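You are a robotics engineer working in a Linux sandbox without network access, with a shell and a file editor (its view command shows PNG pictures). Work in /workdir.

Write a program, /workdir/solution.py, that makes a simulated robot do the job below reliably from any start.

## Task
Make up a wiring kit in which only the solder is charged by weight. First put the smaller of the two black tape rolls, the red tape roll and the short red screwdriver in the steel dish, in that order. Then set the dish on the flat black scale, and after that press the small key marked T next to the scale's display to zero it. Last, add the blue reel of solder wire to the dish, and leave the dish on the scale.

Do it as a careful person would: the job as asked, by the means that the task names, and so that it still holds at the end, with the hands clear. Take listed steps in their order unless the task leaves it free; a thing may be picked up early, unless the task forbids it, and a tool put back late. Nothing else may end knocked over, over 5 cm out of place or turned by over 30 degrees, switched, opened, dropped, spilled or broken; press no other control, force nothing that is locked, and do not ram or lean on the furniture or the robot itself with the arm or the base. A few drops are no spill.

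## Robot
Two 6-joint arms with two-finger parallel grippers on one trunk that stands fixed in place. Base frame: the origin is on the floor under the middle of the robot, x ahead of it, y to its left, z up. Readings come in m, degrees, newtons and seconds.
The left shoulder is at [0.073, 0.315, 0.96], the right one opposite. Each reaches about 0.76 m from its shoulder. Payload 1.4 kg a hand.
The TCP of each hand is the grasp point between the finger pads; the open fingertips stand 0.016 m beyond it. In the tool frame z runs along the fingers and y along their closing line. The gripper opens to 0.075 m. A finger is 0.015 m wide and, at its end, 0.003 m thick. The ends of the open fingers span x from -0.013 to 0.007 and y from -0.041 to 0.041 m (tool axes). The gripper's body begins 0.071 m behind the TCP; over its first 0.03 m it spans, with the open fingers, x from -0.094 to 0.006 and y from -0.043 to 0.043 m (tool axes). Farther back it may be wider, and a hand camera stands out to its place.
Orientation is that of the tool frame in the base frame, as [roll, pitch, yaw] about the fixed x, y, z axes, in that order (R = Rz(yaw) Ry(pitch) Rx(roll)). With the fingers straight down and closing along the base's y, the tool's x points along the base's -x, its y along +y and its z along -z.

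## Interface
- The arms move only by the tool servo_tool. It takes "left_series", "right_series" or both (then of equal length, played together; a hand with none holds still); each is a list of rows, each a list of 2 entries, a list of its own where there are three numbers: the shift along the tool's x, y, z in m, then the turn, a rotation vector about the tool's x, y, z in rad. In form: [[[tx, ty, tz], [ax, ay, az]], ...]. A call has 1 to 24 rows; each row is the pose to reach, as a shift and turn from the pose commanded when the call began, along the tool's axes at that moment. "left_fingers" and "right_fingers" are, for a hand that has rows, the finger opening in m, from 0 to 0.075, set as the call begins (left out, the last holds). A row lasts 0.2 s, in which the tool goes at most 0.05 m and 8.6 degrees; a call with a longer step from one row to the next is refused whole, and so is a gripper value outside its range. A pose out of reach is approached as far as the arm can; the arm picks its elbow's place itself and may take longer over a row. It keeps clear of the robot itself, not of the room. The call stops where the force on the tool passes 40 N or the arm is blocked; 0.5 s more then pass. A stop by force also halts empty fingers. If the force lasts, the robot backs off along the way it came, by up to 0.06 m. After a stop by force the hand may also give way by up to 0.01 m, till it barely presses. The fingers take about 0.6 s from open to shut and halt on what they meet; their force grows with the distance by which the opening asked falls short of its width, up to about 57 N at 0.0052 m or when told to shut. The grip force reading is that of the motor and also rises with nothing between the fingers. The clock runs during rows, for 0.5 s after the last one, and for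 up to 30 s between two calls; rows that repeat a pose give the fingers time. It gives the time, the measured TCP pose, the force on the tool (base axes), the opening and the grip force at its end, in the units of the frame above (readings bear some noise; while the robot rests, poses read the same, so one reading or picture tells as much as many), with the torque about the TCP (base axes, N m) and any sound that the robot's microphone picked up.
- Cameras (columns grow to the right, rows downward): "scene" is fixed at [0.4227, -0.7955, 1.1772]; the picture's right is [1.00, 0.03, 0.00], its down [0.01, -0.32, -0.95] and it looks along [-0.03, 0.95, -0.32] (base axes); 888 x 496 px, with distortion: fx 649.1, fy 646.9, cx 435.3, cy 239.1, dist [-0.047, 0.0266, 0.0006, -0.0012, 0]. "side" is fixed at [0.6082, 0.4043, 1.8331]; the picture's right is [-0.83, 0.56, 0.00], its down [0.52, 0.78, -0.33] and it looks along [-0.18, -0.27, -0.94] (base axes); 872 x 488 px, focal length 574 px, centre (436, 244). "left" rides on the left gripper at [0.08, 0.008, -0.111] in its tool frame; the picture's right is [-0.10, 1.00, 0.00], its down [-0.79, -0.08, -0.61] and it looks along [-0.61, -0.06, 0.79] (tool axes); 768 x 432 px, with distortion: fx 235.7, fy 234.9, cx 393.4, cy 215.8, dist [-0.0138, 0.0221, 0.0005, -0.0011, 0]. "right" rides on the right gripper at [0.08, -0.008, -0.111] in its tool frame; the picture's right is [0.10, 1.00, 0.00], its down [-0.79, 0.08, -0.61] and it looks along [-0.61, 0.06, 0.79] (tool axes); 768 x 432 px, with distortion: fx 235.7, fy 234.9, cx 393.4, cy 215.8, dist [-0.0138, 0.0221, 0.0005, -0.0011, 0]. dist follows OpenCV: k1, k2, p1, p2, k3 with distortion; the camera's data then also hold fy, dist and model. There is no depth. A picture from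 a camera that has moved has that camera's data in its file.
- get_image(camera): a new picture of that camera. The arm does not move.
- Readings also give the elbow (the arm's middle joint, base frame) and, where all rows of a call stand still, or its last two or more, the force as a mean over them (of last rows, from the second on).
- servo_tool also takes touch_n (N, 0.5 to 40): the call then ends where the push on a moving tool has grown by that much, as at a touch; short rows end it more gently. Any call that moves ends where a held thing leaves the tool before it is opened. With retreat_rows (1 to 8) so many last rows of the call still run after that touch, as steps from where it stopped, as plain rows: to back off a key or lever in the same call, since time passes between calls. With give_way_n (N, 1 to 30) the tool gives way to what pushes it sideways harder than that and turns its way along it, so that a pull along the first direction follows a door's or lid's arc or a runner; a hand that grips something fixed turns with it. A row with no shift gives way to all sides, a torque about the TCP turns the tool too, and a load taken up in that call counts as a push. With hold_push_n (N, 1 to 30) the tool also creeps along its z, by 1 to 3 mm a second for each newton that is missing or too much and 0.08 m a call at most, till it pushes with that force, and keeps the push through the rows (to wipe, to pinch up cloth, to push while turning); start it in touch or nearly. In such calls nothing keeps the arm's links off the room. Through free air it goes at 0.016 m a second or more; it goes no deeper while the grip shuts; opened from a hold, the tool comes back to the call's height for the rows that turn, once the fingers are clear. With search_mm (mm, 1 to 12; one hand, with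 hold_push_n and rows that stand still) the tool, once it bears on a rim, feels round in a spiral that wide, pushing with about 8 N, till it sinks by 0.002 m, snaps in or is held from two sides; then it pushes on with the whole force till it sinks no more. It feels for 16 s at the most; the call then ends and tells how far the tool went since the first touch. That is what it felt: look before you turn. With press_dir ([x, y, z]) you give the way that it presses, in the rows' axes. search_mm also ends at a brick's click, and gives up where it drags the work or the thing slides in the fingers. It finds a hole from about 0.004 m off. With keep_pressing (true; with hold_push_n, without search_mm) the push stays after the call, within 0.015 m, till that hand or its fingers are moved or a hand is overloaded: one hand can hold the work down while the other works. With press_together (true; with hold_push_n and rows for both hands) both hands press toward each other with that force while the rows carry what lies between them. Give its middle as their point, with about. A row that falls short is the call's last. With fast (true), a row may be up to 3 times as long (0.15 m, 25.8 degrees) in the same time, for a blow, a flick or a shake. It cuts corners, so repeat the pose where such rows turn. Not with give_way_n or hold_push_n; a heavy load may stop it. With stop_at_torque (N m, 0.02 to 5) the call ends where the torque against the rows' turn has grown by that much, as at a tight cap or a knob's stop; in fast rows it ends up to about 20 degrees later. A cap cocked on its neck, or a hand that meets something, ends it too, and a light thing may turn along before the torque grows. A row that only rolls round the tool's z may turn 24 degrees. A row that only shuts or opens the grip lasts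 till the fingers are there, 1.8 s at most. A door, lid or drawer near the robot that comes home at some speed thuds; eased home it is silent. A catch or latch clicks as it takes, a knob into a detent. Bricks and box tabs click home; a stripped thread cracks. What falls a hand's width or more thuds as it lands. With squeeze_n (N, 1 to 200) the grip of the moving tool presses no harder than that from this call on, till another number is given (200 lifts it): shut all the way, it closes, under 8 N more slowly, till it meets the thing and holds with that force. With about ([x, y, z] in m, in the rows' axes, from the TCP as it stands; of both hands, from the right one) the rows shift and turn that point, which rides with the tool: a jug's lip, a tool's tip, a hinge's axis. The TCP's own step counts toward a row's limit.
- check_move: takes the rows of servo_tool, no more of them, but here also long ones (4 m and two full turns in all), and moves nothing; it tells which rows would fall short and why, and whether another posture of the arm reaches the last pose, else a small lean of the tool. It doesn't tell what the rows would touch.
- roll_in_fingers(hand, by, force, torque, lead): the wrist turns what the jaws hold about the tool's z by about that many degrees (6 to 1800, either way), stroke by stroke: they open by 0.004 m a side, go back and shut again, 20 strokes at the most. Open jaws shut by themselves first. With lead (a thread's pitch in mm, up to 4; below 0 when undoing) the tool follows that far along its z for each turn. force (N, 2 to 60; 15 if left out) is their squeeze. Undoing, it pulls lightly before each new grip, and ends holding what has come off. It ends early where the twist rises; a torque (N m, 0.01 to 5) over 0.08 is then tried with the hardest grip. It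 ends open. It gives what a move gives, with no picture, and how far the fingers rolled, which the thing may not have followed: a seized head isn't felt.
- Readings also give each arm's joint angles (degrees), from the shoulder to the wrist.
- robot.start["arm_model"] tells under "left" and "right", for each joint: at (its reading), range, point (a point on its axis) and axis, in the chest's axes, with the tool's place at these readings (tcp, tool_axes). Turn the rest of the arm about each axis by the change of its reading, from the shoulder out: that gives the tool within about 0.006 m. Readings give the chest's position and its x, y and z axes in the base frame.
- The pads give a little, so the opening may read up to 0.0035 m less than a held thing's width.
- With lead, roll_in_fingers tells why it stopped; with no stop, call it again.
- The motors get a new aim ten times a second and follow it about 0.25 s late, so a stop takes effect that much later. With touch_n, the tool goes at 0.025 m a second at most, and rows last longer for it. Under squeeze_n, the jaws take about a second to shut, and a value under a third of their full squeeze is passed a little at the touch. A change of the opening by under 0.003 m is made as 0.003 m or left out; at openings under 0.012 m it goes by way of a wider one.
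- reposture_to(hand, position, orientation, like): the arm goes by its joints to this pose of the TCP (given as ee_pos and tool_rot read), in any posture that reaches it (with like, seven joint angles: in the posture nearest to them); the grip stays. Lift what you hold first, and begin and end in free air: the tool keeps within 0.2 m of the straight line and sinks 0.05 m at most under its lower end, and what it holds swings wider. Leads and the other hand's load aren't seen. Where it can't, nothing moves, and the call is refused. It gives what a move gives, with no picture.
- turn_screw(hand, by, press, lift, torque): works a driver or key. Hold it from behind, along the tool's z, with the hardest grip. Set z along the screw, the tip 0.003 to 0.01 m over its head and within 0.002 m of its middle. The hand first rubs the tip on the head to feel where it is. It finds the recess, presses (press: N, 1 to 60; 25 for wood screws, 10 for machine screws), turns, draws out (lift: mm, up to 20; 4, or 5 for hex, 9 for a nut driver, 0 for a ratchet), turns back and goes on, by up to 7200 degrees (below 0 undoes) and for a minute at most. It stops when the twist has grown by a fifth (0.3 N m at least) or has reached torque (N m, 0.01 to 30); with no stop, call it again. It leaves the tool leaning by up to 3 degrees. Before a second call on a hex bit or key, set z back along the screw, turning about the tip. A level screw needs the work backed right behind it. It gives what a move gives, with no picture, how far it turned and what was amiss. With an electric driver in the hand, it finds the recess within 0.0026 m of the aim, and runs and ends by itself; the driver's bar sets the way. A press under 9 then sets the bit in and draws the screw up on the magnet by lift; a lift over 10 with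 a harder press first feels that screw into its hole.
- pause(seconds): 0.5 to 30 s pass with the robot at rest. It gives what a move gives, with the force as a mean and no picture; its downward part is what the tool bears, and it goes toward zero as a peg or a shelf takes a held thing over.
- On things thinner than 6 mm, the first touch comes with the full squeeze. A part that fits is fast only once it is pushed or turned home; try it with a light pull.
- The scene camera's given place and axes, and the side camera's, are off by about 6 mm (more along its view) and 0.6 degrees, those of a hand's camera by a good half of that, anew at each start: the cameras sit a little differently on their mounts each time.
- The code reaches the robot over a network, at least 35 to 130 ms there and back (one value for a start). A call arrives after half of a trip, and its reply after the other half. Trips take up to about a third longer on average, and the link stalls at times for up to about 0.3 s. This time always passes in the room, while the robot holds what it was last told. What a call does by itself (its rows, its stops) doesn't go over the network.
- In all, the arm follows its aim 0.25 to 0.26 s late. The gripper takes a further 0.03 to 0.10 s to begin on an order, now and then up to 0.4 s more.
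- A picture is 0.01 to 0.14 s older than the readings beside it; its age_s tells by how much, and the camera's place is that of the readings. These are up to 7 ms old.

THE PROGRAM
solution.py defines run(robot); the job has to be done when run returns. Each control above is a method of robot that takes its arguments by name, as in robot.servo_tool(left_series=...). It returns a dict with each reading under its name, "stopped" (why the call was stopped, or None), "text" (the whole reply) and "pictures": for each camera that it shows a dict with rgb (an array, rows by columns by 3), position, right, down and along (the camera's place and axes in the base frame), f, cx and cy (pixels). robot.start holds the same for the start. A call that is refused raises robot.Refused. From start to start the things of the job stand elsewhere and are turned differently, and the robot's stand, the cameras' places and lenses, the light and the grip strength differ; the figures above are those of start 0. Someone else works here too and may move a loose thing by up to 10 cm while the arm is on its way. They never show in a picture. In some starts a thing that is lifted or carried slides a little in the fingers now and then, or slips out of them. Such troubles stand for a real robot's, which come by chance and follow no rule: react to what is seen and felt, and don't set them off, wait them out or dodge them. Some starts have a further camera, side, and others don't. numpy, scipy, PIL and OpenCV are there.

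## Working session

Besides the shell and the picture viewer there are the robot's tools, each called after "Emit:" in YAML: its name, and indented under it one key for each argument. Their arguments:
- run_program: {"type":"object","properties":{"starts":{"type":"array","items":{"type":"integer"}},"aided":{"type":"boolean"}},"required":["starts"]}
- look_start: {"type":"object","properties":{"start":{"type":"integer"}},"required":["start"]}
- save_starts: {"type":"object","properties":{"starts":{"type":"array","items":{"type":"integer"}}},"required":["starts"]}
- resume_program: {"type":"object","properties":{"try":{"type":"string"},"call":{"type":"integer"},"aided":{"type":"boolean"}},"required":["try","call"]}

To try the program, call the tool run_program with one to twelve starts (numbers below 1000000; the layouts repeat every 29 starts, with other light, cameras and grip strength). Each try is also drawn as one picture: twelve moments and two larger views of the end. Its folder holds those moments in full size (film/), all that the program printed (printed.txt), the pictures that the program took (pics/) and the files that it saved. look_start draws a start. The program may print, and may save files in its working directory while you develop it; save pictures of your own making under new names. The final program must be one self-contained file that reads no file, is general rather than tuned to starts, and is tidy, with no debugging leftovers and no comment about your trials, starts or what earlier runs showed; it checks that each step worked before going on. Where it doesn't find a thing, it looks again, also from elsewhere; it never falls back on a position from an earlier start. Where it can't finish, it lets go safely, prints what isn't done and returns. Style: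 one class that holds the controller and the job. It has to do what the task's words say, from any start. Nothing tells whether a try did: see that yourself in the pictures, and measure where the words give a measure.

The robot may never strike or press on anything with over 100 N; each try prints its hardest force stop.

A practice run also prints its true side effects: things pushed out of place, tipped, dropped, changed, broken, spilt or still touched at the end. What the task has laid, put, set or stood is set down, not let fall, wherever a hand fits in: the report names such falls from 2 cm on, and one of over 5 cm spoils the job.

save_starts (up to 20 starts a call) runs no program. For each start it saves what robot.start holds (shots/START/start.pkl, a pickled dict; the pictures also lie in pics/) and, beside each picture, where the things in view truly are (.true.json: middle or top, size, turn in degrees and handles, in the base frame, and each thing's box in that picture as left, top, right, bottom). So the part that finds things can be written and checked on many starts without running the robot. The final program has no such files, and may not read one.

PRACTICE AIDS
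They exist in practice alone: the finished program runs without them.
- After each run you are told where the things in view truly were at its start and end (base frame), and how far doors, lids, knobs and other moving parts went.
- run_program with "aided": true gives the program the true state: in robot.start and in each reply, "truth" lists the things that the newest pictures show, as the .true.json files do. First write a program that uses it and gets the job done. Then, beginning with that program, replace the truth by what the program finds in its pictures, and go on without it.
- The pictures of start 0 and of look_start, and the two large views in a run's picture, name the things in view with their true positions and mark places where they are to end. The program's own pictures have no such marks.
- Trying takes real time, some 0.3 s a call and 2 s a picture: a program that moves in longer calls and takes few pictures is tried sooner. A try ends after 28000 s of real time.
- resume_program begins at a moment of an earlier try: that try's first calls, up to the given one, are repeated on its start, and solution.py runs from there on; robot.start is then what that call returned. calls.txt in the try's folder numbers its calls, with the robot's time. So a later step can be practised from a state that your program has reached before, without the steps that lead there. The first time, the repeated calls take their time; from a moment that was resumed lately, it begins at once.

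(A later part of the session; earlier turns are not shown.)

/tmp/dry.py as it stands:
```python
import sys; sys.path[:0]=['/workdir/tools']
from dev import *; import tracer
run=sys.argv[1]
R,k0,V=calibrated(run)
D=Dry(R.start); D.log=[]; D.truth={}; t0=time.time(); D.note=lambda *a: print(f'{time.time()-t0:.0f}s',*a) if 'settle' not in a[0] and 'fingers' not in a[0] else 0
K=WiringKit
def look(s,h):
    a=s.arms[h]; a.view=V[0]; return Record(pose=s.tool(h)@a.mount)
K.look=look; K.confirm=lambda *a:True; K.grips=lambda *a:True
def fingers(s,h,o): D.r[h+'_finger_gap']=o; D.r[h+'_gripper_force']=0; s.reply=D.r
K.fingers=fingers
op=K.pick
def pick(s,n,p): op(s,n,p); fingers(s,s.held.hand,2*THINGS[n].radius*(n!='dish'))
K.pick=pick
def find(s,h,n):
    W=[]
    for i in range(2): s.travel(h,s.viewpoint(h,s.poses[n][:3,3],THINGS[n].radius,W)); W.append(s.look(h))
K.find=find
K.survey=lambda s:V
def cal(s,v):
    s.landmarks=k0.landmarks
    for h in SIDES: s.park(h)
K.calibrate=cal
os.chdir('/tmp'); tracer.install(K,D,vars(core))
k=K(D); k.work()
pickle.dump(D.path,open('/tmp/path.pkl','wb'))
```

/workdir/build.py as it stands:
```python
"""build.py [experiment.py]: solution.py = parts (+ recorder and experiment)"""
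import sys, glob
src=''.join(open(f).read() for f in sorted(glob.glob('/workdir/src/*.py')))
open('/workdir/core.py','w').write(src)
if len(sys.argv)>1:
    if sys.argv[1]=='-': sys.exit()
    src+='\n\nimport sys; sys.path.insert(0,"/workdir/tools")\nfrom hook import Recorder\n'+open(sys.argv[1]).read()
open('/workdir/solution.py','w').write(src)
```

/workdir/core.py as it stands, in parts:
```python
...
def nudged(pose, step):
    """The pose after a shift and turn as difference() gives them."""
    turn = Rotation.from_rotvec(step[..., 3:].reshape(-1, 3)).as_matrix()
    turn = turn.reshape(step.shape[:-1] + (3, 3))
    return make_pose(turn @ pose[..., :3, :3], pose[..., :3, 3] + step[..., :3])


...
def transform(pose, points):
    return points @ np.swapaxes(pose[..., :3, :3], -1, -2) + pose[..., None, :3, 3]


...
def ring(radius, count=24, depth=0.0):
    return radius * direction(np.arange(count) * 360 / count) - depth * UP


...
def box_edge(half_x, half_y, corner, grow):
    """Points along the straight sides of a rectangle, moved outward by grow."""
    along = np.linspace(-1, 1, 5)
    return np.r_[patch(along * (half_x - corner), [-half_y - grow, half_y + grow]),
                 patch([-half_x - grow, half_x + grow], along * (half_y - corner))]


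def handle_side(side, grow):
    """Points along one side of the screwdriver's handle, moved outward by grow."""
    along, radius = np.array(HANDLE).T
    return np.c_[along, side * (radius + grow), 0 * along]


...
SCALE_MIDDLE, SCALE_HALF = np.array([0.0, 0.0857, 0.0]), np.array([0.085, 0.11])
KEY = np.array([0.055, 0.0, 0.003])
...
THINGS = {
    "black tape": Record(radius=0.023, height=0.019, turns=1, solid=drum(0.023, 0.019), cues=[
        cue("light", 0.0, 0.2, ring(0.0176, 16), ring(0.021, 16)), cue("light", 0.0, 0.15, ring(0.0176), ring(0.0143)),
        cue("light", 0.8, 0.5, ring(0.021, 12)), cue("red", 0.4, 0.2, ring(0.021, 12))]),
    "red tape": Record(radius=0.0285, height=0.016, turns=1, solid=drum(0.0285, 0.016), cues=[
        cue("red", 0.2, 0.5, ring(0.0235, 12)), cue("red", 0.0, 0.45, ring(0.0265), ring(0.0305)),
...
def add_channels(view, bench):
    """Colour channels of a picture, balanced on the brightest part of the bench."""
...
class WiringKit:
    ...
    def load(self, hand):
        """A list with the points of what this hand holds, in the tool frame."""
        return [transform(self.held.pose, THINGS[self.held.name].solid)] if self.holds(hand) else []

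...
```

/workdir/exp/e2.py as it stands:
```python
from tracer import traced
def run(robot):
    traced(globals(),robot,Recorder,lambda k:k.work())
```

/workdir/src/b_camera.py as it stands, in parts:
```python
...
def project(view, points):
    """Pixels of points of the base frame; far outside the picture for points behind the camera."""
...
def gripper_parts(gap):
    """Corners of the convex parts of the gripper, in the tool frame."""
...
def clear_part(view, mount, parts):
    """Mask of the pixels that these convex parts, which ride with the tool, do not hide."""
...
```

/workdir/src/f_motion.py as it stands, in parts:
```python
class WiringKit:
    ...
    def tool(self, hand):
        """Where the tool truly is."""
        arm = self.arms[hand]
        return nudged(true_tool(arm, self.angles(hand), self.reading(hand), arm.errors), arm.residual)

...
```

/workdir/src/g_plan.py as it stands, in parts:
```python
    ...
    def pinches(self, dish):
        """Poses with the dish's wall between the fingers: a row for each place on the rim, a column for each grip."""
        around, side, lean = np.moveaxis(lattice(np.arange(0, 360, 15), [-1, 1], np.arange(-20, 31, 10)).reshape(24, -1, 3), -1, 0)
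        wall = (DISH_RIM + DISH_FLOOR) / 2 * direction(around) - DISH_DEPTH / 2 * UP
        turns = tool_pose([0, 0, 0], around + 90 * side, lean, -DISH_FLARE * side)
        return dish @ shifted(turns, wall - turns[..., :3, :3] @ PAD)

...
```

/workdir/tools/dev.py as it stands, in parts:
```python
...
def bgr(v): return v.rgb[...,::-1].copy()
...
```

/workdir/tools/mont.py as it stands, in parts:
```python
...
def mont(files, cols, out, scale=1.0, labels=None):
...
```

```bash
cd /workdir; sed -i 's/np.arange(-20, 31, 10)).reshape(24/np.arange(0, 31, 10)).reshape(24/' src/g_plan.py; sed -i 's/    for h in SIDES: s.park(h)/    for h in SIDES: s.park(h); s.arms[h].view=V[0]/' /tmp/dry.py; python3 build.py exp/e2.py; python3 /tmp/dry.py runs/009_start19 2>&1 | cut -c1-200 | grep -v ' look \| lower \| confirm ' | tail -32
```

```text
40s    travel left (0.3385,0.3369,0.8389 h-90 lean0 tilt-20) ->  n=0 off=[ 0. -0. -0.]
41s  >approach scale 
41s   plan_release <(6, 36, 4, 4)> scale -> left (0.4184,-0.1281,0.8122 h-110 lean0 tilt-20) 0.0120 
41s   travel left (0.4184,-0.1281,0.8572 h-110 lean0 tilt-20) ->  n=0 off=[ 0. -0. -0.]
41s  >set_down left (0.4184,-0.1281,0.8122 h-110 lean0 tilt-20) 0.0240
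41s  travel left (0.2400,0.4700,1.0000 h30 lean0 tilt0) ->  n=0 off=[-0.  0. -0.]
41s  >find right dish
42s   travel right (0.4652,-0.1345,0.8957 h19 lean15 tilt0) ->  n=0 off=[ 0.  0. -0.]
42s   travel right (0.4652,-0.1745,0.8957 h79 lean15 tilt0) ->  n=0 off=[ 0.  0. -0.]
42s  find right dish ->  [0.4852,-0.1545,0.8157 y-20 t-0,-0]
42s >zero_scale 
42s  >approach scale 
42s   plan_press  -> right (0.5291,-0.2564,0.7931 h75 lean8 tilt16) 0 
43s   travel right (0.5291,-0.2564,0.8381 h75 lean8 tilt16) ->  n=0 off=[0. 0. 0.]
43s  >find right scale
43s   travel right (0.4996,-0.1858,0.8957 h67 lean15 tilt24) ->  n=0 off=[0. 0. 0.]
44s   travel right (0.4996,-0.1058,0.8957 h7 lean15 tilt-24) ->  n=0 off=[0. 0. 0.]
44s  find right scale ->  [0.4796,-0.2458,0.7747 y-11 t0,0]
44s >put_in_dish reel
44s  >pick reel 
44s   >approach reel 
44s    plan_grasp reel -> right (0.4173,0.0404,0.7756 h-60 lean8 tilt-0) 0.0720 
44s    travel right (0.4173,0.0404,0.8206 h-60 lean8 tilt-0) ->  n=0 off=[0. 0. 0.]
44s  >approach dish 
44s   plan_release <(36, 4, 4)> -> right (0.4591,-0.1778,0.8084 h40 lean8 tilt-0) 0.0640 
44s   travel right (0.4591,-0.1778,0.8534 h40 lean8 tilt-0) ->  n=0 off=[ 0.  0. -0.]
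44s  >set_down right (0.4591,-0.1778,0.8084 h40 lean8 tilt-0) 0.0640
44s  >find right dish
45s   travel right (0.4652,-0.1345,0.8957 h19 lean15 tilt0) ->  n=0 off=[0. 0. 0.]
45s   travel right (0.4652,-0.1745,0.8957 h79 lean15 tilt0) ->  n=0 off=[ 0.  0. -0.]
45s  find right dish ->  [0.4852,-0.1545,0.8157 y-20 t-0,-0]
45s travel right (0.2400,-0.4700,1.0000 h-30 lean0 tilt0) ->  n=0 off=[ 0.  0. -0.]
```

Emit:
run_program:
  starts: [0,19]
  aided: true

```text
start 0: the program ran to its end; ended at 492 s after 283 calls; force stops 0; side effects: none; picture: runs/010_start0/film.png
truly, at the start (base frame, m): insulating tape middle [0.543, 0.308, 0.786], turned -90.0 degrees; steel parts dish middle [0.424, 0.327, 0.783], turned -92.0 degrees; insulating tape middle [0.552, 0.295, 0.768], turned -90.0 degrees; short screwdriver middle [0.732, 0.303, 0.77], turned -99.0 degrees; kitchen scale middle [0.462, -0.168, 0.769], turned 115.0 degrees; kitchen scale tare button middle [0.517, -0.082, 0.779], slid to -0.0 (shut 0.0, open 0.002); solder reel middle [0.458, 0.009, 0.783], turned -106.0 degrees; handle rest middle [0.439, 0.13, 0.808], turned -152.0 degrees; guitar string middle [0.501, 0.509, 0.767]; guitar string middle [0.502, 0.577, 0.777]; soldering iron middle [0.559, 0.195, 0.837], turned 28.0 degrees; slip-joint pliers handle middle [0.545, 0.146, 0.768], turned to 0.0 degrees (shut 0.0, open 28.0); guitar string middle [0.543, 0.591, 0.776]; guitar string middle [0.488, 0.753, 0.815]; slip-joint pliers middle [0.555, 0.172, 0.768], turned -155.0 degrees; guitar string middle [0.491, 0.757, 0.813]
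truly, at the end (base frame, m): insulating tape middle [0.46, -0.201, 0.801], turned 176.0 degrees; steel parts dish middle [0.437, -0.178, 0.799], turned -132.0 degrees; insulating tape middle [0.444, -0.149, 0.8], turned 102.0 degrees; short screwdriver middle [0.42, -0.198, 0.802], turned 45.0 degrees; kitchen scale middle [0.462, -0.168, 0.769], turned 115.0 degrees; kitchen scale tare button middle [0.517, -0.082, 0.779], slid to -0.0 (shut 0.0, open 0.002); solder reel middle [0.412, -0.199, 0.837], turned -122.0 degrees; guitar string middle [0.501, 0.509, 0.767]; guitar string middle [0.502, 0.577, 0.777]; guitar string middle [0.543, 0.591, 0.776]; guitar neck middle [0.579, 0.56, 0.781], turned -33.0 degrees; guitar string middle [0.488, 0.753, 0.815]; guitar string middle [0.491, 0.757, 0.813]; long-nose pliers middle [0.617, 0.366, 0.766], turned -177.0 degrees; long-nose pliers handle middle [0.597, 0.351, 0.766], turned to -0.0 degrees (shut 0.0, open 28.0); soldering iron middle [0.566, 0.198, 0.836], turned 28.0 degrees
truly, parts that move: kitchen scale tare button slides from 0 (shut) to 2 (open) mm: -0 at the start, -0 to 2 on the way, -0 at the end; slip-joint pliers handle turns from 0 (shut) to 28 (open) degrees: 0 at the start, 0 to 0 on the way, 0 at the end; long-nose pliers handle turns from 0 (shut) to 28 (open) degrees: -0 at the start, -0 to -0 on the way, -0 at the end; sixth tuner key turns from 0 (shut) to 360 (open) degrees: -0 at the start, -0 to -0 on the way, 0 at the end; fifth tuner key turns from 0 (shut) to 360 (open) degrees: -0 at the start, -0 to -0 on the way, 0 at the end; third tuner key turns from 0 (shut) to 360 (open) degrees: -0 at the start, -0 to -0 on the way, -0 at the end

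start 19: the program ran to its end; ended at 296 s after 152 calls; force stops 0; side effects: none; picture: runs/010_start19/film.png
truly, at the start (base frame, m): insulating tape middle [0.543, 0.308, 0.786], turned -90.0 degrees; steel parts dish middle [0.424, 0.327, 0.783], turned -92.0 degrees; insulating tape middle [0.552, 0.295, 0.768], turned -90.0 degrees; short screwdriver middle [0.732, 0.303, 0.77], turned -99.0 degrees; kitchen scale middle [0.497, -0.173, 0.769], turned -13.0 degrees; kitchen scale tare button middle [0.532, -0.269, 0.779], slid to -0.0 (shut 0.0, open 0.002); solder reel middle [0.421, 0.031, 0.783], turned 155.0 degrees; handle rest middle [0.439, 0.13, 0.808], turned -152.0 degrees; guitar string middle [0.501, 0.509, 0.767]; guitar string middle [0.502, 0.577, 0.777]; soldering iron middle [0.559, 0.195, 0.837], turned 28.0 degrees; guitar string middle [0.543, 0.591, 0.776]; guitar string middle [0.488, 0.753, 0.815]; guitar neck middle [0.579, 0.56, 0.781], turned -33.0 degrees; slip-joint pliers handle middle [0.545, 0.146, 0.768], turned to 0.0 degrees (shut 0.0, open 28.0); guitar string middle [0.491, 0.757, 0.813]
truly, at the end (base frame, m): insulating tape middle [0.458, 0.317, 0.785], turned -131.0 degrees; steel parts dish middle [0.424, 0.327, 0.783], turned -92.0 degrees; insulating tape middle [0.418, 0.358, 0.785], turned -98.0 degrees; short screwdriver middle [0.732, 0.303, 0.77], turned -99.0 degrees; kitchen scale middle [0.497, -0.173, 0.769], turned -13.0 degrees; kitchen scale tare button middle [0.532, -0.269, 0.779], slid to -0.0 (shut 0.0, open 0.002); solder reel middle [0.421, 0.031, 0.783], turned 155.0 degrees; iron stand middle [0.644, 0.255, 0.807], turned -165.0 degrees; pin puller middle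 [0.668, 0.331, 0.765], turned -156.0 degrees; gauge block middle [0.711, 0.327, 0.764], turned -163.0 degrees; glue tube middle [0.735, 0.339, 0.767], turned 23.0 degrees; glue cap middle [0.725, 0.361, 0.767], turned 23.0 degrees; third tuner key middle [0.741, 0.411, 0.795], turned to -0.0 degrees (shut 0.0, open 360.0); fourth tuner key middle [0.713, 0.424, 0.795], turned to -0.0 degrees (shut 0.0, open 360.0); second tuner key middle [0.768, 0.398, 0.795], turned to -0.0 degrees (shut 0.0, open 360.0); fifth tuner key middle [0.686, 0.437, 0.795], turned to -0.0 degrees (shut 0.0, open 360.0)
truly, parts that move: kitchen scale tare button slides from 0 (shut) to 2 (open) mm: -0 at the start, -0 to -0 on the way, -0 at the end; slip-joint pliers handle turns from 0 (shut) to 28 (open) degrees: 0 at the start, 0 to 0 on the way, 0 at the end; long-nose pliers handle turns from 0 (shut) to 28 (open) degrees: -0 at the start, -0 to -0 on the way, -0 at the end; sixth tuner key turns from 0 (shut) to 360 (open) degrees: -0 at the start, -0 to -0 on the way, -0 at the end; fifth tuner key turns from 0 (shut) to 360 (open) degrees: -0 at the start, -0 to -0 on the way, -0 at the end; second tuner key turns from 0 (shut) to 360 (open) degrees: -0 at the start, -0 to -0 on the way, -0 at the end; fourth tuner key turns from 0 (shut) to 360 (open) degrees: -0 at the start, -0 to -0 on the way, -0 at the end; third tuner key turns from 0 (shut) to 360 (open) degrees: -0 at the start, -0 to -0 on the way, -0 at the end
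             ~~~~~~~~~~~~~^^^^^^^^^^^^
  File "/workdir/tools/tracer.py", line 24, in w
    try: r=g(s,*a,**k)
           ~^^^^^^^^^^
  File "solution.py", line 927, in approach
    raise RuntimeError(f"the {name} does not stay in its place")
RuntimeError: the screwdriver does not stay in its place
```

View /workdir/runs/010_start0/film.png

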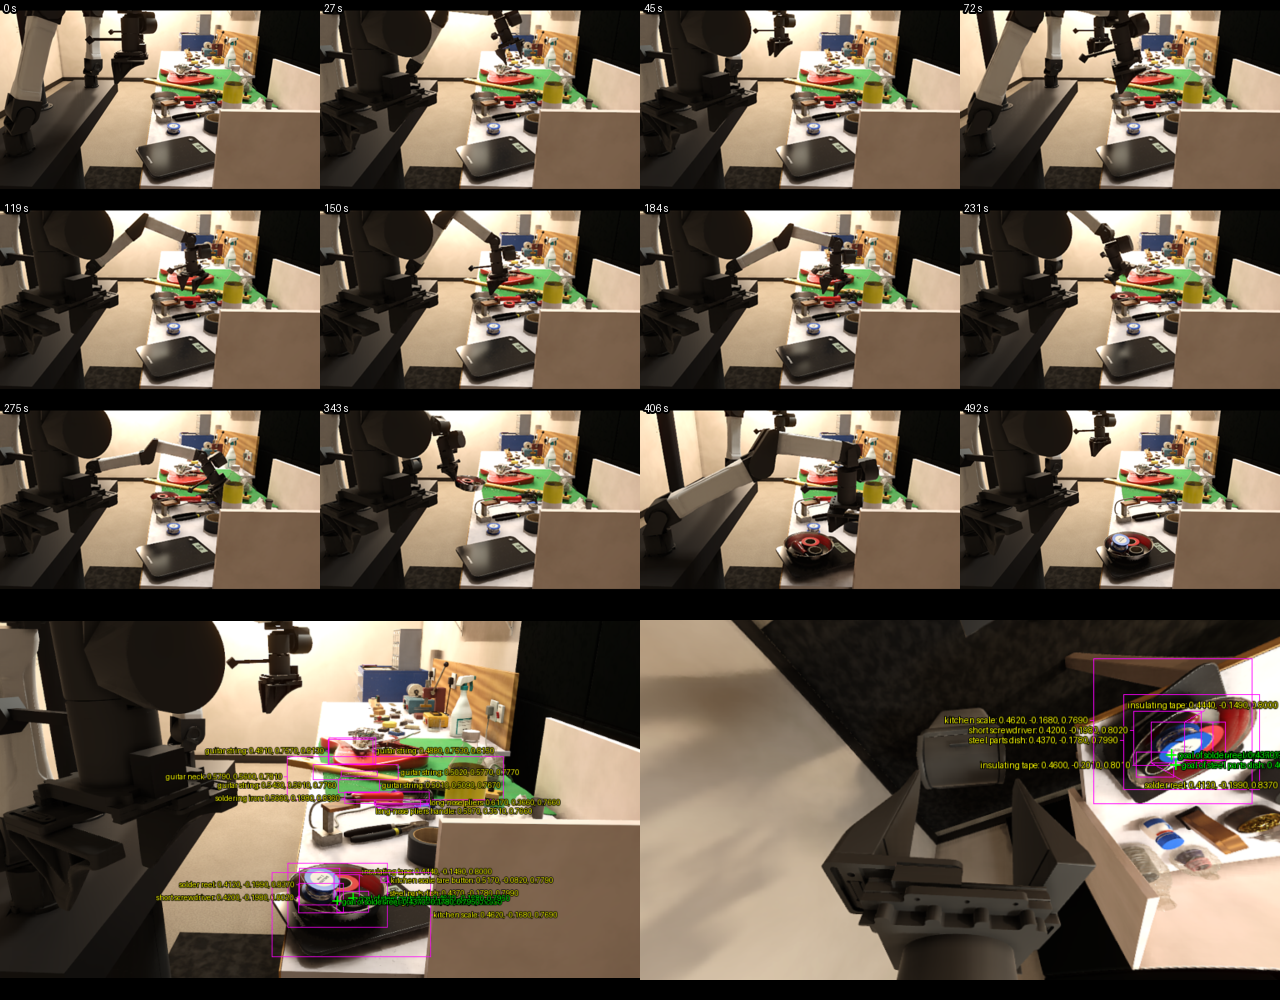

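```bash
cd /workdir; cut -c1-215 runs/010_start0/log.txt | sed 's/^\[\([0-9]*\) [0-9]*s\]/\1/' | head -120
```

```text
45  search black tape [0.5312,0.3094,0.7913 y0 t0,0] 0.80 views 19
45  search red tape [0.5387,0.2964,0.7724 y0 t0,0] 0.58 views 19
45  search screwdriver [0.6865,0.3023,0.7697 y8 t0,0] 0.76 views 19
45  search reel [0.4493,0.0149,0.7827 y0 t0,0] 0.91 views 19
45  search dish [0.4116,0.3276,0.8021 y0 t0,0] 0.72 views 19
45  search scale [0.5308,-0.1288,0.7740 y115 t0,0] 0.79 views 19
45 take_stock  ->  bench 0.7563 black tape[0.5312,0.3094,0.7913 y0 t0,0] red tape[0.5387,0.2964,0.7724 y0 t0,0] screwdriver[0.6865,0.3023,0.7697 y8 t0,0] reel[0.4493,0.0149,0.7827 y0 t0,0] dish[0.4116,0.3276,
45 >put_in_dish black tape
45  >pick black tape 
45   >approach black tape 
45    plan_grasp black tape -> left (0.5287,0.3073,0.7930 h40 lean8 tilt0) 0.0660 
46    travel left (0.5287,0.3073,0.8380 h40 lean8 tilt0) ->  n=1 off=[-2.2  1.6  3.1]
47    fingers left 0.0660 ->  gap 0.066 0.0
48    settle left (0.5287,0.3073,0.8380 h40 lean8 tilt0) 0.0030 -> [ 0.3 -1.   0.1] n=1 lag=[ 2.  -2.6 -3. ] F=[-14.3, 0.3, 0.0]
49    look left ->  #0 res=[-1.4 -0.2 -0.4 -0.   0.1 -0. ]
49     refine black tape [0.5316,0.3086,0.7913 y0 t0,0] 0.92 shift [ 0.4 -0.8  0. ]
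49    confirm black tape  -> True 
51    settle left (0.5291,0.3065,0.8210 h40 lean8 tilt0) 0.0020 -> [-0.3  0.3  1.7] n=2 lag=[-0.9 -1.8 -6.7] F=[-6.8, -0.7, 1.3]
52    settle left (0.5291,0.3065,0.8050 h40 lean8 tilt0) 0.0020 -> [-1.2  0.5  0. ] n=1 lag=[-2.2 -1.3 -6.6] F=[-4.5, 0.1, 2.0]
53    settle left (0.5291,0.3065,0.7930 h40 lean8 tilt0) -> [-1.2 -0.9  1. ] n=1 lag=[-3.5 -2.2 -5.7] F=[5.8, -0.8, -0.1]
53   lower left (0.5291,0.3065,0.7930 h40 lean8 tilt0) -> -0.0010 
54   fingers left 0 ->  gap 0.0433 56.5
56   settle left (0.5294,0.3065,0.8350 h40 lean8 tilt0) 0.0050 -> [-1.2 -0.6 -2.5] n=1 lag=[ 2.  -0.5  8.6] F=[8.8, 0.0, -2.0]
56  >approach dish 
56   plan_release <(36, 4, 4)> -> left (0.4446,0.3201,0.7918 h-10 lean8 tilt0) 0.0553 
58   travel left (0.4446,0.3201,0.8368 h-10 lean8 tilt0) ->  n=2 off=[2.2 0.5 6.1]
59   settle left (0.4446,0.3201,0.8368 h-10 lean8 tilt0) 0.0030 -> [-0.   0.2  1.3] n=1 lag=[-2.4 -0.3 -4.8] F=[1.2, 0.8, 2.5]
60   look left ->  #1 res=[ 0.6 -0.1  0.8  0.  -0.1 -0. ]
60    refine dish [0.4150,0.3281,0.8021 y0 t0,0] 0.68 shift [3.4 0.5 0. ]
60   confirm dish  -> True 
60  >set_down left (0.4480,0.3207,0.7918 h-10 lean8 tilt0) 0.0553
63    settle left (0.4480,0.3207,0.8178 h-10 lean8 tilt0) 0.0020 -> [ 0.5 -0.1  1. ] n=3 lag=[2.6 0.4 1.3] F=[-1.3, 0.1, -1.1]
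65    settle left (0.4480,0.3207,0.8018 h-10 lean8 tilt0) 0.0020 -> [-0.5  0.3  1.1] n=2 lag=[-3.6  0.8 -4. ] F=[2.6, 0.0, 2.4]
67    settle left (0.4480,0.3207,0.7898 h-10 lean8 tilt0) -> [ 0.6  0.2 -0.8] n=2 lag=[-2.1  0.9 -6.5] F=[-3.0, -0.9, 4.7]
67   lower left (0.4480,0.3207,0.7898 h-10 lean8 tilt0) -> 0.0008 
68   fingers left 0.0553 ->  gap 0.0554 0.1
70   settle left (0.4472,0.3192,0.8356 h-10 lean8 tilt0) 0.0050 -> [-1.1  0.2 -0.1] n=1 lag=[2.3 2.5 7.6] F=[1.3, 0.1, -2.4]
71  fingers left 0.0750 ->  gap 0.075 0.2
71  >find left dish
72   travel left (0.3950,0.3481,0.8963 h5 lean0 tilt0) ->  n=1 off=[-0.9 -0.1 -6.2]
73   look left ->  #2 res=[-1.  -1.9  0.1 -0.   0.  -0.2]
73   search dish [0.4139,0.3264,0.7993 y0 t0,0] 0.67 views 1
74   travel left (0.4339,0.2664,0.8963 h34 lean15 tilt0) ->  n=1 off=[-0.6  0.4 -3.3]
75   look left ->  #3 res=[-0.6  0.5 -0.2  0.1  0.   0. ]
75   search dish [0.4134,0.3276,0.8024 y0 t0,0] 0.69 views 2
75  find left dish -> <2> [0.4134,0.3276,0.8024 y0 t0,0]
75 >put_in_dish red tape
75  >pick red tape 
75   >approach red tape 
75    plan_grasp red tape -> left (0.5360,0.3012,0.7774 h-60 lean24 tilt0) 0.0750 
77    travel left (0.5360,0.3012,0.8224 h-60 lean24 tilt0) ->  n=2 off=[ 2.4 -0.7  7.9]
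78    fingers left 0.0750 ->  gap 0.075 0.1
79    settle left (0.5360,0.3012,0.8224 h-60 lean24 tilt0) 0.0030 -> [-0.1 -0.5  1.7] n=1 lag=[-2.7  0.2 -6.3] F=[0.0, -0.5, 1.6]
80    look left ->  #4 res=[-0.7 -2.4 -0.6  0.  -0.1  0. ]
80     refine red tape [0.5349,0.3019,0.7724 y0 t0,0] 0.85 shift [-3.8  5.5  0. ]
80    confirm red tape  -> False 
80    >find left red tape
81     travel left (0.5587,0.2764,0.8963 h-60 lean15 tilt-0) ->  n=1 off=[1.5 1.9 4.6]
82     look left ->  #5 res=[-1.8  1.   0.   0.2  0.  -0.1]
82     search red tape [0.5331,0.3026,0.7724 y0 t0,0] 0.87 views 1
84     travel left (0.5531,0.3226,0.8963 h60 lean15 tilt24) ->  n=2 off=[-0.9 -1.7 -5.2]
85     look left ->  #6 res=[-1.6 -1.5 -0.1  0.   0.1 -0.1]
85     search red tape [0.5330,0.3031,0.7737 y0 t0,0] 0.87 views 2
85    find left red tape -> <2> [0.5330,0.3031,0.7737 y0 t0,0]
85    plan_grasp red tape -> left (0.5315,0.3019,0.7777 h40 lean0 tilt0) 0.0750 
86    travel left (0.5315,0.3019,0.8227 h40 lean0 tilt0) ->  n=1 off=[-0.1  0.9  3.6]
87    fingers left 0.0750 ->  gap 0.075 0.0
88    settle left (0.5315,0.3019,0.8227 h40 lean0 tilt0) 0.0030 -> [-0.7  0.3 -1. ] n=1 lag=[-0.9 -0.7 -4.6] F=[-2.3, 1.4, 0.8]
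89    look left ->  #7 res=[-1.6  1.1 -0.8  0.   0.1  0.1]
89     refine red tape [0.5346,0.3035,0.7737 y0 t0,0] 0.90 shift [1.5 0.3 0. ]
89    confirm red tape  -> True 
91    settle left (0.5330,0.3022,0.8057 h40 lean0 tilt0) 0.0020 -> [-0.2 -0.  -0.5] n=2 lag=[-1.6 -2.2 -8.3] F=[-2.6, 0.0, 1.2]
92    settle left (0.5330,0.3022,0.7897 h40 lean0 tilt0) 0.0020 -> [0.  1.6 1.4] n=1 lag=[-1.7 -0.6 -6.8] F=[-11.9, -0.1, 1.8]
93    settle left (0.5330,0.3022,0.7777 h40 lean0 tilt0) -> [-0.7  0.9 -1.1] n=1 lag=[-2.4  0.3 -7.9] F=[-2.1, -0.4, 1.4]
93   lower left (0.5330,0.3022,0.7777 h40 lean0 tilt0) -> 0.0011 
94   fingers left 0 ->  gap 0.0544 57.1
96   settle left (0.5339,0.3017,0.8232 h40 lean0 tilt-0) 0.0050 -> [-2.1 -1.1 -4. ] n=1 lag=[ 1.6 -0.7  7.1] F=[1.6, -0.2, -2.4]
96  >approach dish 
96   plan_release <(36, 4, 4)> -> left (0.4081,0.3603,0.7948 h-80 lean0 tilt-0) 0.0664 
99   travel left (0.4081,0.3603,0.8398 h-80 lean0 tilt-0) ->  n=3 off=[-3.2 -0.4  1.8]
100   settle left (0.4081,0.3603,0.8398 h-80 lean0 tilt-0) 0.0030 -> [ 0.4 -0.2 -0.2] n=1 lag=[ 3.5  0.2 -2. ] F=[-3.9, -1.7, -0.3]
101   look left ->  #8 res=[ 0.4 -2.9  0.4 -0.1  0.1 -0.2]
101    refine dish [0.4124,0.3284,0.8024 y0 t0,0] 0.59 shift [-1.   0.8  0. ]
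101   confirm dish  -> True 
101  >set_down left (0.4071,0.3611,0.7948 h-80 lean0 tilt-0) 0.0664
103    settle left (0.4071,0.3611,0.8208 h-80 lean0 tilt-0) 0.0020 -> [0.3 0.7 1.7] n=2 lag=[-1.1  2.3 -2.1] F=[-0.2, 0.1, 0.8]
105    settle left (0.4071,0.3611,0.8048 h-80 lean0 tilt-0) 0.0020 -> [ 1.8 -0.1  1.3] n=2 lag=[-1.4  2.  -2.5] F=[1.9, -1.5, 1.0]
110    settle left (0.4071,0.3611,0.7928 h-80 lean0 tilt-0) -> [-1.4  0.1 -2.7] n=5 lag=[ -9.4   3.7 -18.6] F=[-3.1, -1.2, 9.5]
110   lower left (0.4071,0.3611,0.7928 h-80 lean0 tilt-0) -> 0.0027 
111   fingers left 0.0664 ->  gap 0.0665 0.1
113   settle left (0.4091,0.3601,0.8420 h-80 lean0 tilt-1) 0.0050 -> [-2.  -2.8 -0.8] n=1 lag=[ 2.2 -0.7  5.5] F=[4.9, 0.6, -1.5]
114  fingers left 0.0750 ->  gap 0.075 0.2
114  >find left dish
115   travel left (0.4324,0.3484,0.8963 h-85 lean0 tilt0) ->  n=1 off=[-2.6  1.5 -2.3]
116   look left ->  #9 res=[-0.3 -0.1  0.4  0.1 -0.   0. ]
116   search dish [0.4112,0.3269,0.7993 y0 t0,0] 0.67 views 1
117   travel left (0.3912,0.3069,0.8963 h-56 lean0 tilt-25) ->  n=1 off=[-1.3  1.3 -1.6]
118   look left ->  #10 res=[-0.4 -0.8  1.4 -0.  -0.1  0. ]
118   search dish [0.4118,0.3273,0.8000 y0 t0,0] 0.68 views 2
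118  find left dish -> <2> [0.4118,0.3273,0.8000 y0 t0,0]
118 >put_in_dish screwdriver
118  >pick screwdriver 
118   >approach screwdriver 
118    plan_grasp screwdriver -> left (0.6839,0.3020,0.7768 h13 lean33 tilt5) 0.0470 
120    travel left (0.6839,0.3020,0.8218 h13 lean33 tilt5) ->  n=2 off=[ 0.5 -0.5 -0.4]
121    fingers left 0.0470 ->  gap 0.0469 0.1
128    settle left (0.6839,0.3020,0.8218 h13 lean33 tilt5) 0.0030 -> [ 1.8 -0.2  3.8] n=7 lag=[ 2.2 -0.3  9.2] F=[11.8, 0.0, -1.7]
129    look left ->  #11 res=[-2.   0.  -3.4 -0.1  0.3  0. ]
129     refine screwdriver [0.6863,0.3034,0.7697 y8 t0,0] 0.46 shift [-0.2  1.2  0. ]
129    confirm screwdriver  -> False 
129    >find left screwdriver
131     travel left (0.6665,0.2823,0.8963 h-90 lean30 tilt-21) ->  n=2 off=[1.  2.6 6.6]
132     look left ->  #12 res=[-0. -0.  0. -0.  0.  0.]
132     search screwdriver [0.7009,0.2992,0.7698 y11 t0,0] 0.85 views 1
133     travel left (0.6809,0.2792,0.8963 h-30 lean30 tilt-21) ->  n=1 off=[-1.4  1.9 -9.4]
134     look left ->  #13 res=[-2.2  0.5 -2.3 -0.   0.2 -0. ]
134     search screwdriver [0.6859,0.3020,0.7730 y9 t0,0] 0.67 views 2
134    find left screwdriver -> <2> [0.6859,0.3020,0.7730 y9 t0,0]
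134    plan_grasp screwdriver -> left (0.6832,0.3035,0.7798 h4 lean33 tilt10) 0.0470 
135    travel left (0.6832,0.3035,0.8248 h4 lean33 tilt10) ->  n=1 off=[1.2 0.4 5.5]
```

```bash
cd /workdir; cat > tools/lg.sh <<'E'
#!/bin/bash
# lg.sh run from to [grep -v pattern]
sed 's/^\[\([0-9]*\) [0-9]*s\]/\1/' /workdir/runs/$1/log.txt | awk -v a=${2:-0} -v b=${3:-9999} '$1>=a && $1<=b' | grep -v "${4:-XXXX}" | sed 's/ \+/ /g; s/0\.\([0-9]\{3\}\)[0-9]/.\1/g' | cut -c1-170
E
chmod +x tools/lg.sh; tools/lg.sh 010_start0 136 300 'fingers\|travel\|>find\|>appr' ; python3 - <<'E'
import pickle
L=pickle.load(open('/workdir/runs/010_start0/log.pkl','rb'))
last={}
for i,(n,k,r) in enumerate(L):
    for t in r.get('truth') or []:
        if t['name'] in('soldering iron','iron stand','short screwdriver') and last.get(t['name'])!=t['centre']: print(i,t['name'],t['centre'],t.get('tilt')); last[t['name']]=t['centre']
E
```

```text
137 settle left (.683,.303,.824 h4 lean33 tilt10) .003 -> [ 1.1 -0. 1.8] n=1 lag=[-0.5 -0.4 -4.2] F=[-5.8, -1.2, 1.3]
138 look left -> #14 res=[-2.2 -1.2 -2.6 -0.1 0.2 -0.1]
138 refine screwdriver [.684,.303,.773 y9 t0,0] 0.52 shift [-1.8 1.8 0. ]
138 confirm screwdriver -> False 
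145 settle left (.683,.303,.807 h4 lean33 tilt10) .002 -> [-1.7 -0.2 -3.6] n=7 lag=[-1.8 -0.2 -6.2] F=[4.1, 0.2, 0.3]
151 settle left (.683,.303,.791 h4 lean33 tilt10) .002 -> [0. 0.2 1.6] n=6 lag=[0.4 0.1 3.2] F=[-14.7, -0.9, 0.5]
158 settle left (.683,.303,.779 h4 lean33 tilt10) -> [-2.5 1. -1.1] n=7 lag=[ -9.9 -0. -14.7] F=[-11.7, 0.1, 1.7]
158 lower left (.683,.303,.779 h4 lean33 tilt10) -> .001 
163 settle left (.685,.302,.824 h4 lean33 tilt10) .005 -> [ 4.8 0.3 14.3] n=3 lag=[ 9.9 -0.5 23.9] F=[0.0, -0.3, -4.2]
163 plan_release <(3, 4, 4)> -> left (.409,.359,.811 h-58 lean33 tilt10) .036 
166 settle left (.409,.359,.856 h-58 lean33 tilt10) .003 -> [-1.4 -0.2 -0.1] n=1 lag=[ 2.1 -3.1 -0.5] F=[-3.7, -1.0, 1.3]
167 look left -> #15 res=[-0.3 -0.6 0. 0. 0. -0.1]
167 refine dish [.413,.323,.800 y0 t0,0] 0.59 shift [ 1.5 -3.6 0. ]
167 confirm dish -> True 
167 >set_down left (.410,.356,.811 h-58 lean33 tilt10) .036
170 settle left (.410,.356,.837 h-58 lean33 tilt10) .002 -> [0.7 0.7 1.2] n=3 lag=[ 0.5 -1. -2.1] F=[1.5, 1.4, -0.6]
172 settle left (.410,.356,.821 h-58 lean33 tilt10) .002 -> [0. 0.9 0.2] n=2 lag=[-0.6 0. -4.5] F=[-4.0, -1.1, 1.8]
174 settle left (.410,.356,.809 h-58 lean33 tilt10) -> [-1.4 1.5 -8.4] n=2 lag=[ -2.6 1.8 -22.3] F=[-1.8, 0.1, 10.2]
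174 lower left (.410,.356,.809 h-58 lean33 tilt10) -> .008 
177 settle left (.413,.354,.856 h-58 lean35 tilt10) .005 -> [-0.2 -1.2 0.6] n=1 lag=[1.4 0.8 6.1] F=[0.4, -0.7, -3.1]
180 look left -> #16 res=[-0. -1.1 1.1 -0.2 0. 0. ]
180 search dish [.413,.327,.800 y0 t0,0] 0.70 views 1
182 look left -> #17 res=[ 0.2 -1.8 0.4 -0.1 0.1 -0.3]
182 search dish [.412,.327,.800 y0 t0,0] 0.70 views 2
182 find left dish -> <2> [.412,.327,.800 y0 t0,0]
182 >move_dish 
182 >pick dish 
182 plan_pinch -> left (.340,.329,.794 h-90 lean0 tilt-20) .024 
184 settle left (.340,.329,.839 h-90 lean0 tilt-20) .003 -> [0.6 0.9 1.5] n=0 lag=[0.4 0.9 1.6] F=[1.6, 0.4, -1.4]
185 look left -> #18 res=[ 0.8 -1. 2.1 -0.2 -0.2 -0. ]
185 refine dish [.412,.327,.800 y0 t0,0] 0.63 shift [-0. 0.5 0. ]
185 confirm dish -> True 
187 settle left (.340,.329,.822 h-90 lean0 tilt-20) .002 -> [ 1.8 -0.5 -0.1] n=2 lag=[-0.3 0.3 -1.8] F=[-2.1, -0.6, 1.5]
188 settle left (.340,.329,.806 h-90 lean0 tilt-20) .002 -> [-0.4 -0.7 -1.6] n=1 lag=[-0.8 -0.3 -3.4] F=[-0.8, -0.3, 2.3]
190 settle left (.340,.329,.794 h-90 lean0 tilt-20) -> [-0. 0. 1.1] n=2 lag=[-2.4 -0.7 -2.4] F=[-1.8, -0.5, 1.6]
190 lower left (.340,.329,.794 h-90 lean0 tilt-20) -> -.001 
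192 settle left (.341,.329,.839 h-90 lean-0 tilt-20) .005 -> [25.6 0.5 16.4] n=0 lag=[21.9 -0.8 14.5] F=[0.4, 0.5, -7.5]
193 look left -> #19 res=[-0.7 0.4 0.2 0.1 0.1 -0.1]
193 plan_release <(6, 36, 4, 4)> scale -> left (.365,-.149,.811 h-110 lean-0 tilt-20) .015 
196 settle left (.365,-.149,.856 h-110 lean-0 tilt-20) .003 -> [14.5 -9.1 17.2] n=0 lag=[14.2 -8.9 18. ] F=[-5.5, 13.2, -4.5]
197 look left -> #20 res=[-0.1 -0. -0. -0. 0. -0. ]
197 refine ? [.529,-.129,.774 y115 t0,0] 0.54 shift [-0.9 -0.3 0. ]
197 confirm scale -> False 
199 look left -> #21 res=[-0.5 0.2 0.1 0.1 0.1 0. ]
199 search scale [.525,-.092,.791 y-92 t0,0] 0.58 views 1
201 look left -> #22 res=[-3.4 -1.4 -0.5 -0. 0.2 -0.3]
201 search scale [.532,-.127,.775 y116 t0,0] 0.79 views 2
201 find left scale -> <2> [.532,-.127,.775 y116 t0,0]
201 plan_release <(6, 36, 4, 4)> scale -> left (.380,-.128,.812 h-130 lean-0 tilt-20) .015 
202 settle left (.380,-.128,.857 h-130 lean-0 tilt-20) .003 -> [ 11.1 -12.1 13.7] n=0 lag=[ 10.7 -11.9 14.6] F=[-1.3, 3.6, -2.1]
203 look left -> #23 res=[-0.5 -0.3 0.2 -0. 0.1 0. ]
203 refine ? [.532,-.125,.775 y116 t0,0] 0.60 shift [-0.2 1.4 0. ]
203 confirm scale -> True 
203 >set_down left (.380,-.127,.812 h-130 lean-0 tilt-20) .024
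204 settle left (.380,-.127,.838 h-130 lean-0 tilt-20) .002 -> [ 1. -2.6 6.7] n=1 lag=[ 11.9 -14.4 20.5] F=[-0.1, 0.8, -3.7]
206 settle left (.380,-.127,.822 h-130 lean-0 tilt-20) .002 -> [-0.4 0.4 -0.7] n=2 lag=[ 11. -12.5 16.5] F=[-0.3, 0.3, -2.3]
213 settle left (.380,-.127,.810 h-130 lean-0 tilt-20) -> [-0.7 0.5 -2.4] n=7 lag=[ 5.7 -13.1 -4.1] F=[-2.1, 3.6, 3.4]
213 lower left (.380,-.127,.810 h-130 lean-0 tilt-20) -> .002 
218 settle left (.385,-.138,.858 h-130 lean1 tilt-23) .005 -> [-0.4 0.9 -2.5] n=3 lag=[-0.6 1.8 0.9] F=[3.2, -5.1, 0.0]
222 look right -> #24 res=[-1.2 -1.1 0.8 -0. 0.1 -0. ]
222 search dish [.430,-.175,.816 y0 t0,0] 0.70 views 1
224 look right -> #25 res=[-0.8 0.5 -0.8 -0.1 0.1 0.1]
224 search dish [.430,-.175,.817 y0 t0,0] 0.74 views 2
224 find right dish -> <2> [.430,-.175,.817 y-40 t0,0]
224 >zero_scale 
224 plan_press -> right (.508,-.078,.794 h-15 lean0 tilt-8) 0 
227 settle right (.508,-.078,.839 h-15 lean0 tilt-8) .003 -> [-1.3 -0.5 -1. ] n=0 lag=[-1.3 -0.5 -1. ] F=[-7.7, -1.8, 0.2]
228 look right -> #26 res=[-0.6 -1.2 0. -0.1 0. -0.1]
228 refine scale [.530,-.127,.775 y116 t0,0] 0.86 shift [-1.3 -1.5 0. ]
228 confirm scale -> True 
231 settle right (.507,-.080,.825 h-15 lean0 tilt-8) .002 -> [1. 0.7 0.5] n=3 lag=[2.3 3. 8. ] F=[-1.8, -0.3, -2.2]
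233 settle right (.507,-.080,.809 h-15 lean0 tilt-8) .002 -> [ 0.6 -0.9 0.7] n=2 lag=[ 0.4 0.8 -0.2] F=[5.9, 1.6, 0.8]
240 settle right (.507,-.080,.797 h-15 lean0 tilt-8) -> [ 0.7 0.4 -1.6] n=7 lag=[-0.6 -0.4 1.5] F=[-5.0, -1.9, -0.5]
240 lower right (.507,-.080,.797 h-15 lean0 tilt-8) -> .001 
244 settle right (.507,-.080,.786 h-15 lean0 tilt-8) -> [-3.2 -0.9 -4.7] n=4 lag=[-13.9 -6.8 -19.8] F=[-1.0, -0.2, 5.1]
246 settle right (.510,-.079,.836 h-15 lean1 tilt-9) .005 -> [-0.4 -0.6 -0.1] n=1 lag=[2.7 0.1 6.3] F=[-7.7, -3.8, -2.7]
249 look right -> #27 res=[-0.6 -0.1 -1. 0. 0. -0.1]
249 search scale [.530,-.129,.774 y114 t0,0] 0.78 views 1
251 look right -> #28 res=[-3.6 0.3 -0.9 0. 0.2 0.2]
251 search scale [.530,-.129,.774 y115 t0,0] 0.83 views 2
251 find right scale -> <2> [.530,-.129,.774 y115 t0,0]
251 >put_in_dish reel
251 >pick reel 
251 plan_grasp reel -> right (.446,.013,.775 h30 lean8 tilt-0) .072 
254 settle right (.446,.013,.820 h30 lean8 tilt-0) .003 -> [-0.3 -0.2 1.1] n=1 lag=[-2.7 -0.6 -4.1] F=[-0.3, -0.3, 0.5]
255 look right -> #29 res=[-1.1 -1.6 -0.1 -0. 0.1 -0.2]
255 refine reel [.449,.014,.782 y0 t0,0] 0.63 shift [ 0.1 -0.5 0. ]
255 confirm reel -> True 
257 settle right (.446,.012,.803 h30 lean8 tilt-0) .002 -> [1.7 0.4 1.3] n=2 lag=[-1.5 -1.1 -7.2] F=[4.0, 2.8, 1.5]
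258 settle right (.446,.012,.787 h30 lean8 tilt-0) .002 -> [-0.4 -1.2 -0.7] n=1 lag=[-2. -2.4 -8. ] F=[-0.3, -1.4, 1.6]
260 settle right (.446,.012,.775 h30 lean8 tilt-0) -> [ 1.3 0.5 -0.7] n=2 lag=[ 0.8 -1.3 -9.6] F=[-1.8, -1.7, 2.5]
260 lower right (.446,.012,.775 h30 lean8 tilt-0) -> .000 
265 settle right (.446,.014,.820 h30 lean8 tilt-0) .005 -> [-0.6 0.3 -2.3] n=3 lag=[ 2.9 2.7 11.8] F=[-0.8, -0.9, -2.5]
265 plan_release <(36, 4, 4)> -> right (.398,-.187,.810 h10 lean8 tilt-0) .062 
268 settle right (.398,-.187,.855 h10 lean8 tilt-0) .003 -> [-1.9 -1.1 0.1] n=1 lag=[2.7 0.4 1.2] F=[-0.3, 0.2, 0.2]
269 look right -> #30 res=[-1.4 -0.1 0.3 -0.1 0.1 0.2]
269 refine dish [.431,-.174,.817 y-40 t0,0] 0.79 shift [0.9 0.5 0. ]
269 confirm dish -> True 
269 >set_down right (.398,-.187,.810 h10 lean8 tilt-0) .062
271 settle right (.398,-.187,.836 h10 lean8 tilt-0) .002 -> [-0.4 -0.4 1. ] n=2 lag=[ 0.4 -1.2 -0.7] F=[2.1, -0.8, 0.4]
273 settle right (.398,-.187,.820 h10 lean8 tilt-0) .002 -> [ -1.7 -1.5 -11.2] n=2 lag=[ -3.3 -3.3 -23.8] F=[-0.1, -1.0, 14.1]
273 settle right (.398,-.187,.808 h10 lean8 tilt-0) -> [ -1.7 -1.5 -23.2] n=0 lag=[ -3.3 -3.3 -23.8] F=[-0.1, -1.0, 14.1]
273 lower right (.398,-.187,.808 h10 lean8 tilt-0) -> .023 
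276 settle right (.399,-.186,.878 h10 lean8 tilt-1) .005 -> [-1.2 0.9 -0. ] n=1 lag=[1.7 0.4 7.5] F=[-3.0, -0.1, -1.9]
279 look right -> #31 res=[-1.4 -1. -0.1 -0.1 0.1 0.1]
279 search dish [.430,-.175,.816 y0 t0,0] 0.71 views 1
281 look right -> #32 res=[-0.5 -0.1 -0.4 -0.1 0. 0.1]
281 search dish [.430,-.175,.816 y0 t0,0] 0.73 views 2
281 find right dish -> <2> [.430,-.175,.816 y-40 t0,0]
0 short screwdriver [0.732, 0.303, 0.77] 83
0 soldering iron [0.559, 0.195, 0.837] 8
6 iron stand [0.644, 0.255, 0.807] 0
54 soldering iron [0.56, 0.195, 0.837] 8
55 soldering iron [0.56, 0.195, 0.836] 8
95 soldering iron [0.561, 0.196, 0.836] 8
108 soldering iron [0.562, 0.196, 0.836] 8
111 soldering iron [0.562, 0.197, 0.836] 8
112 soldering iron [0.563, 0.197, 0.836] 8
159 short screwdriver [0.734, 0.302, 0.77] 84
160 short screwdriver [0.723, 0.302, 0.804] 82
161 short screwdriver [0.727, 0.302, 0.806] 83
162 short screwdriver [0.728, 0.303, 0.809] 83
163 short screwdriver [0.731, 0.303, 0.811] 84
164 short screwdriver [0.592, 0.337, 0.872] 74
164 soldering iron [0.564, 0.197, 0.836] 8
165 short screwdriver [0.434, 0.333, 0.841] 82
166 short screwdriver [0.44, 0.33, 0.841] 83
168 short screwdriver [0.44, 0.326, 0.824] 83
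169 short screwdriver [0.438, 0.324, 0.818] 83
170 short screwdriver [0.437, 0.324, 0.818] 83
171 short screwdriver [0.439, 0.324, 0.806] 83
172 short screwdriver [0.439, 0.324, 0.804] 83
173 short screwdriver [0.439, 0.324, 0.803] 86
173 soldering iron [0.564, 0.198, 0.836] 8
174 short screwdriver [0.44, 0.323, 0.804] 87
175 short screwdriver [0.441, 0.321, 0.803] 84
175 soldering iron [0.565, 0.198, 0.836] 8
176 short screwdriver [0.44, 0.32, 0.803] 85
191 short screwdriver [0.406, 0.29, 0.787] 89
192 short screwdriver [0.377, 0.29, 0.807] 82
192 soldering iron [0.566, 0.198, 0.836] 8
194 short screwdriver [0.336, 0.198, 0.895] 75
195 short screwdriver [0.368, -0.061, 0.895] 78
196 short screwdriver [0.391, -0.199, 0.821] 79
198 short screwdriver [0.393, -0.167, 0.845] 74
200 short screwdriver [0.391, -0.131, 0.879] 69
202 short screwdriver [0.392, -0.182, 0.828] 79
204 short screwdriver [0.401, -0.192, 0.819] 83
205 short screwdriver [0.402, -0.196, 0.814] 84
206 short screwdriver [0.402, -0.195, 0.811] 84
207 short screwdriver [0.402, -0.195, 0.803] 84
208 short screwdriver [0.401, -0.195, 0.803] 84
209 short screwdriver [0.402, -0.195, 0.803] 84
213 short screwdriver [0.402, -0.196, 0.803] 84
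214 short screwdriver [0.42, -0.2, 0.802] 83
215 short screwdriver [0.42, -0.2, 0.803] 83
216 short screwdriver [0.42, -0.201, 0.802] 83
272 short screwdriver [0.419, -0.2, 0.804] 90
273 short screwdriver [0.42, -0.2, 0.804] 90
274 short screwdriver [0.42, -0.2, 0.802] 83
275 short screwdriver [0.42, -0.198, 0.802] 83
```

```bash
cd /workdir; cat >> tools/dev.py <<'E'
def looks(run,which=None):
    """the looks of a traced run, with pictures"""
    run=run if '/' in run else '/workdir/runs/'+run
    Ls=pickle.load(open(run+'/looks.pkl','rb')); F=sorted([f for f in glob.glob(run+'/pics/*.png') if not os.path.basename(f).startswith('000')],key=lambda f:int(os.path.basename(f).split('_')[0]))
    off=len(F)-Ls[-1]['index']; out=[]
    for i in (range(len(Ls)) if which is None else which):
        v=Record(**Ls[i]); v.rgb=cv2.imread(F[v.index-1])[...,::-1].copy(); v.n=i
        v.clear=clear_part(v,nudged(v.mount,v.errors[12:]),gripper_parts(v.gap)+v.load); add_channels(v,v.bench); out.append(v)
    return out
def drawn(v,mask=True,things=True):
    im=bgr(v)
    if mask: cv2.drawContours(im,cv2.findContours(np.uint8(v.clear<0.5),cv2.RETR_LIST,cv2.CHAIN_APPROX_NONE)[0],-1,(255,255,0),1)
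    for n,p in (v.poses.items() if things else []):
        if v.held and v.held.name==n: p=v.tool@v.held.pose
        th=THINGS[n]; pts={'scale':np.r_[box_edge(.03,.012,0,0),[KEY],SCALE_MIDDLE+box_edge(*SCALE_HALF,0,0)],'screwdriver':np.r_[handle_side(1,0),handle_side(-1,0)]}.get(n,ring(th.radius,24))
        for q in project(v,transform(p,pts)): cv2.circle(im,np.int32(q.round()),1,(255,0,255),-1)
    return im
E
cat > tools/lk.py <<'E'
import sys; sys.path[:0]=['/workdir/tools']
from dev import *
# lk.py run cols scale i j k ...
W=looks(sys.argv[1],[int(a) for a in sys.argv[4:]]); mont([drawn(v) for v in W],int(sys.argv[2]),'/workdir/view/a.png',float(sys.argv[3]),[f'#{v.n} call {v.call}' for v in W])
E
python3 tools/lk.py 010_start0 2 1 8 10 11 12 13 14 15 16
```

```text
(no output)
```

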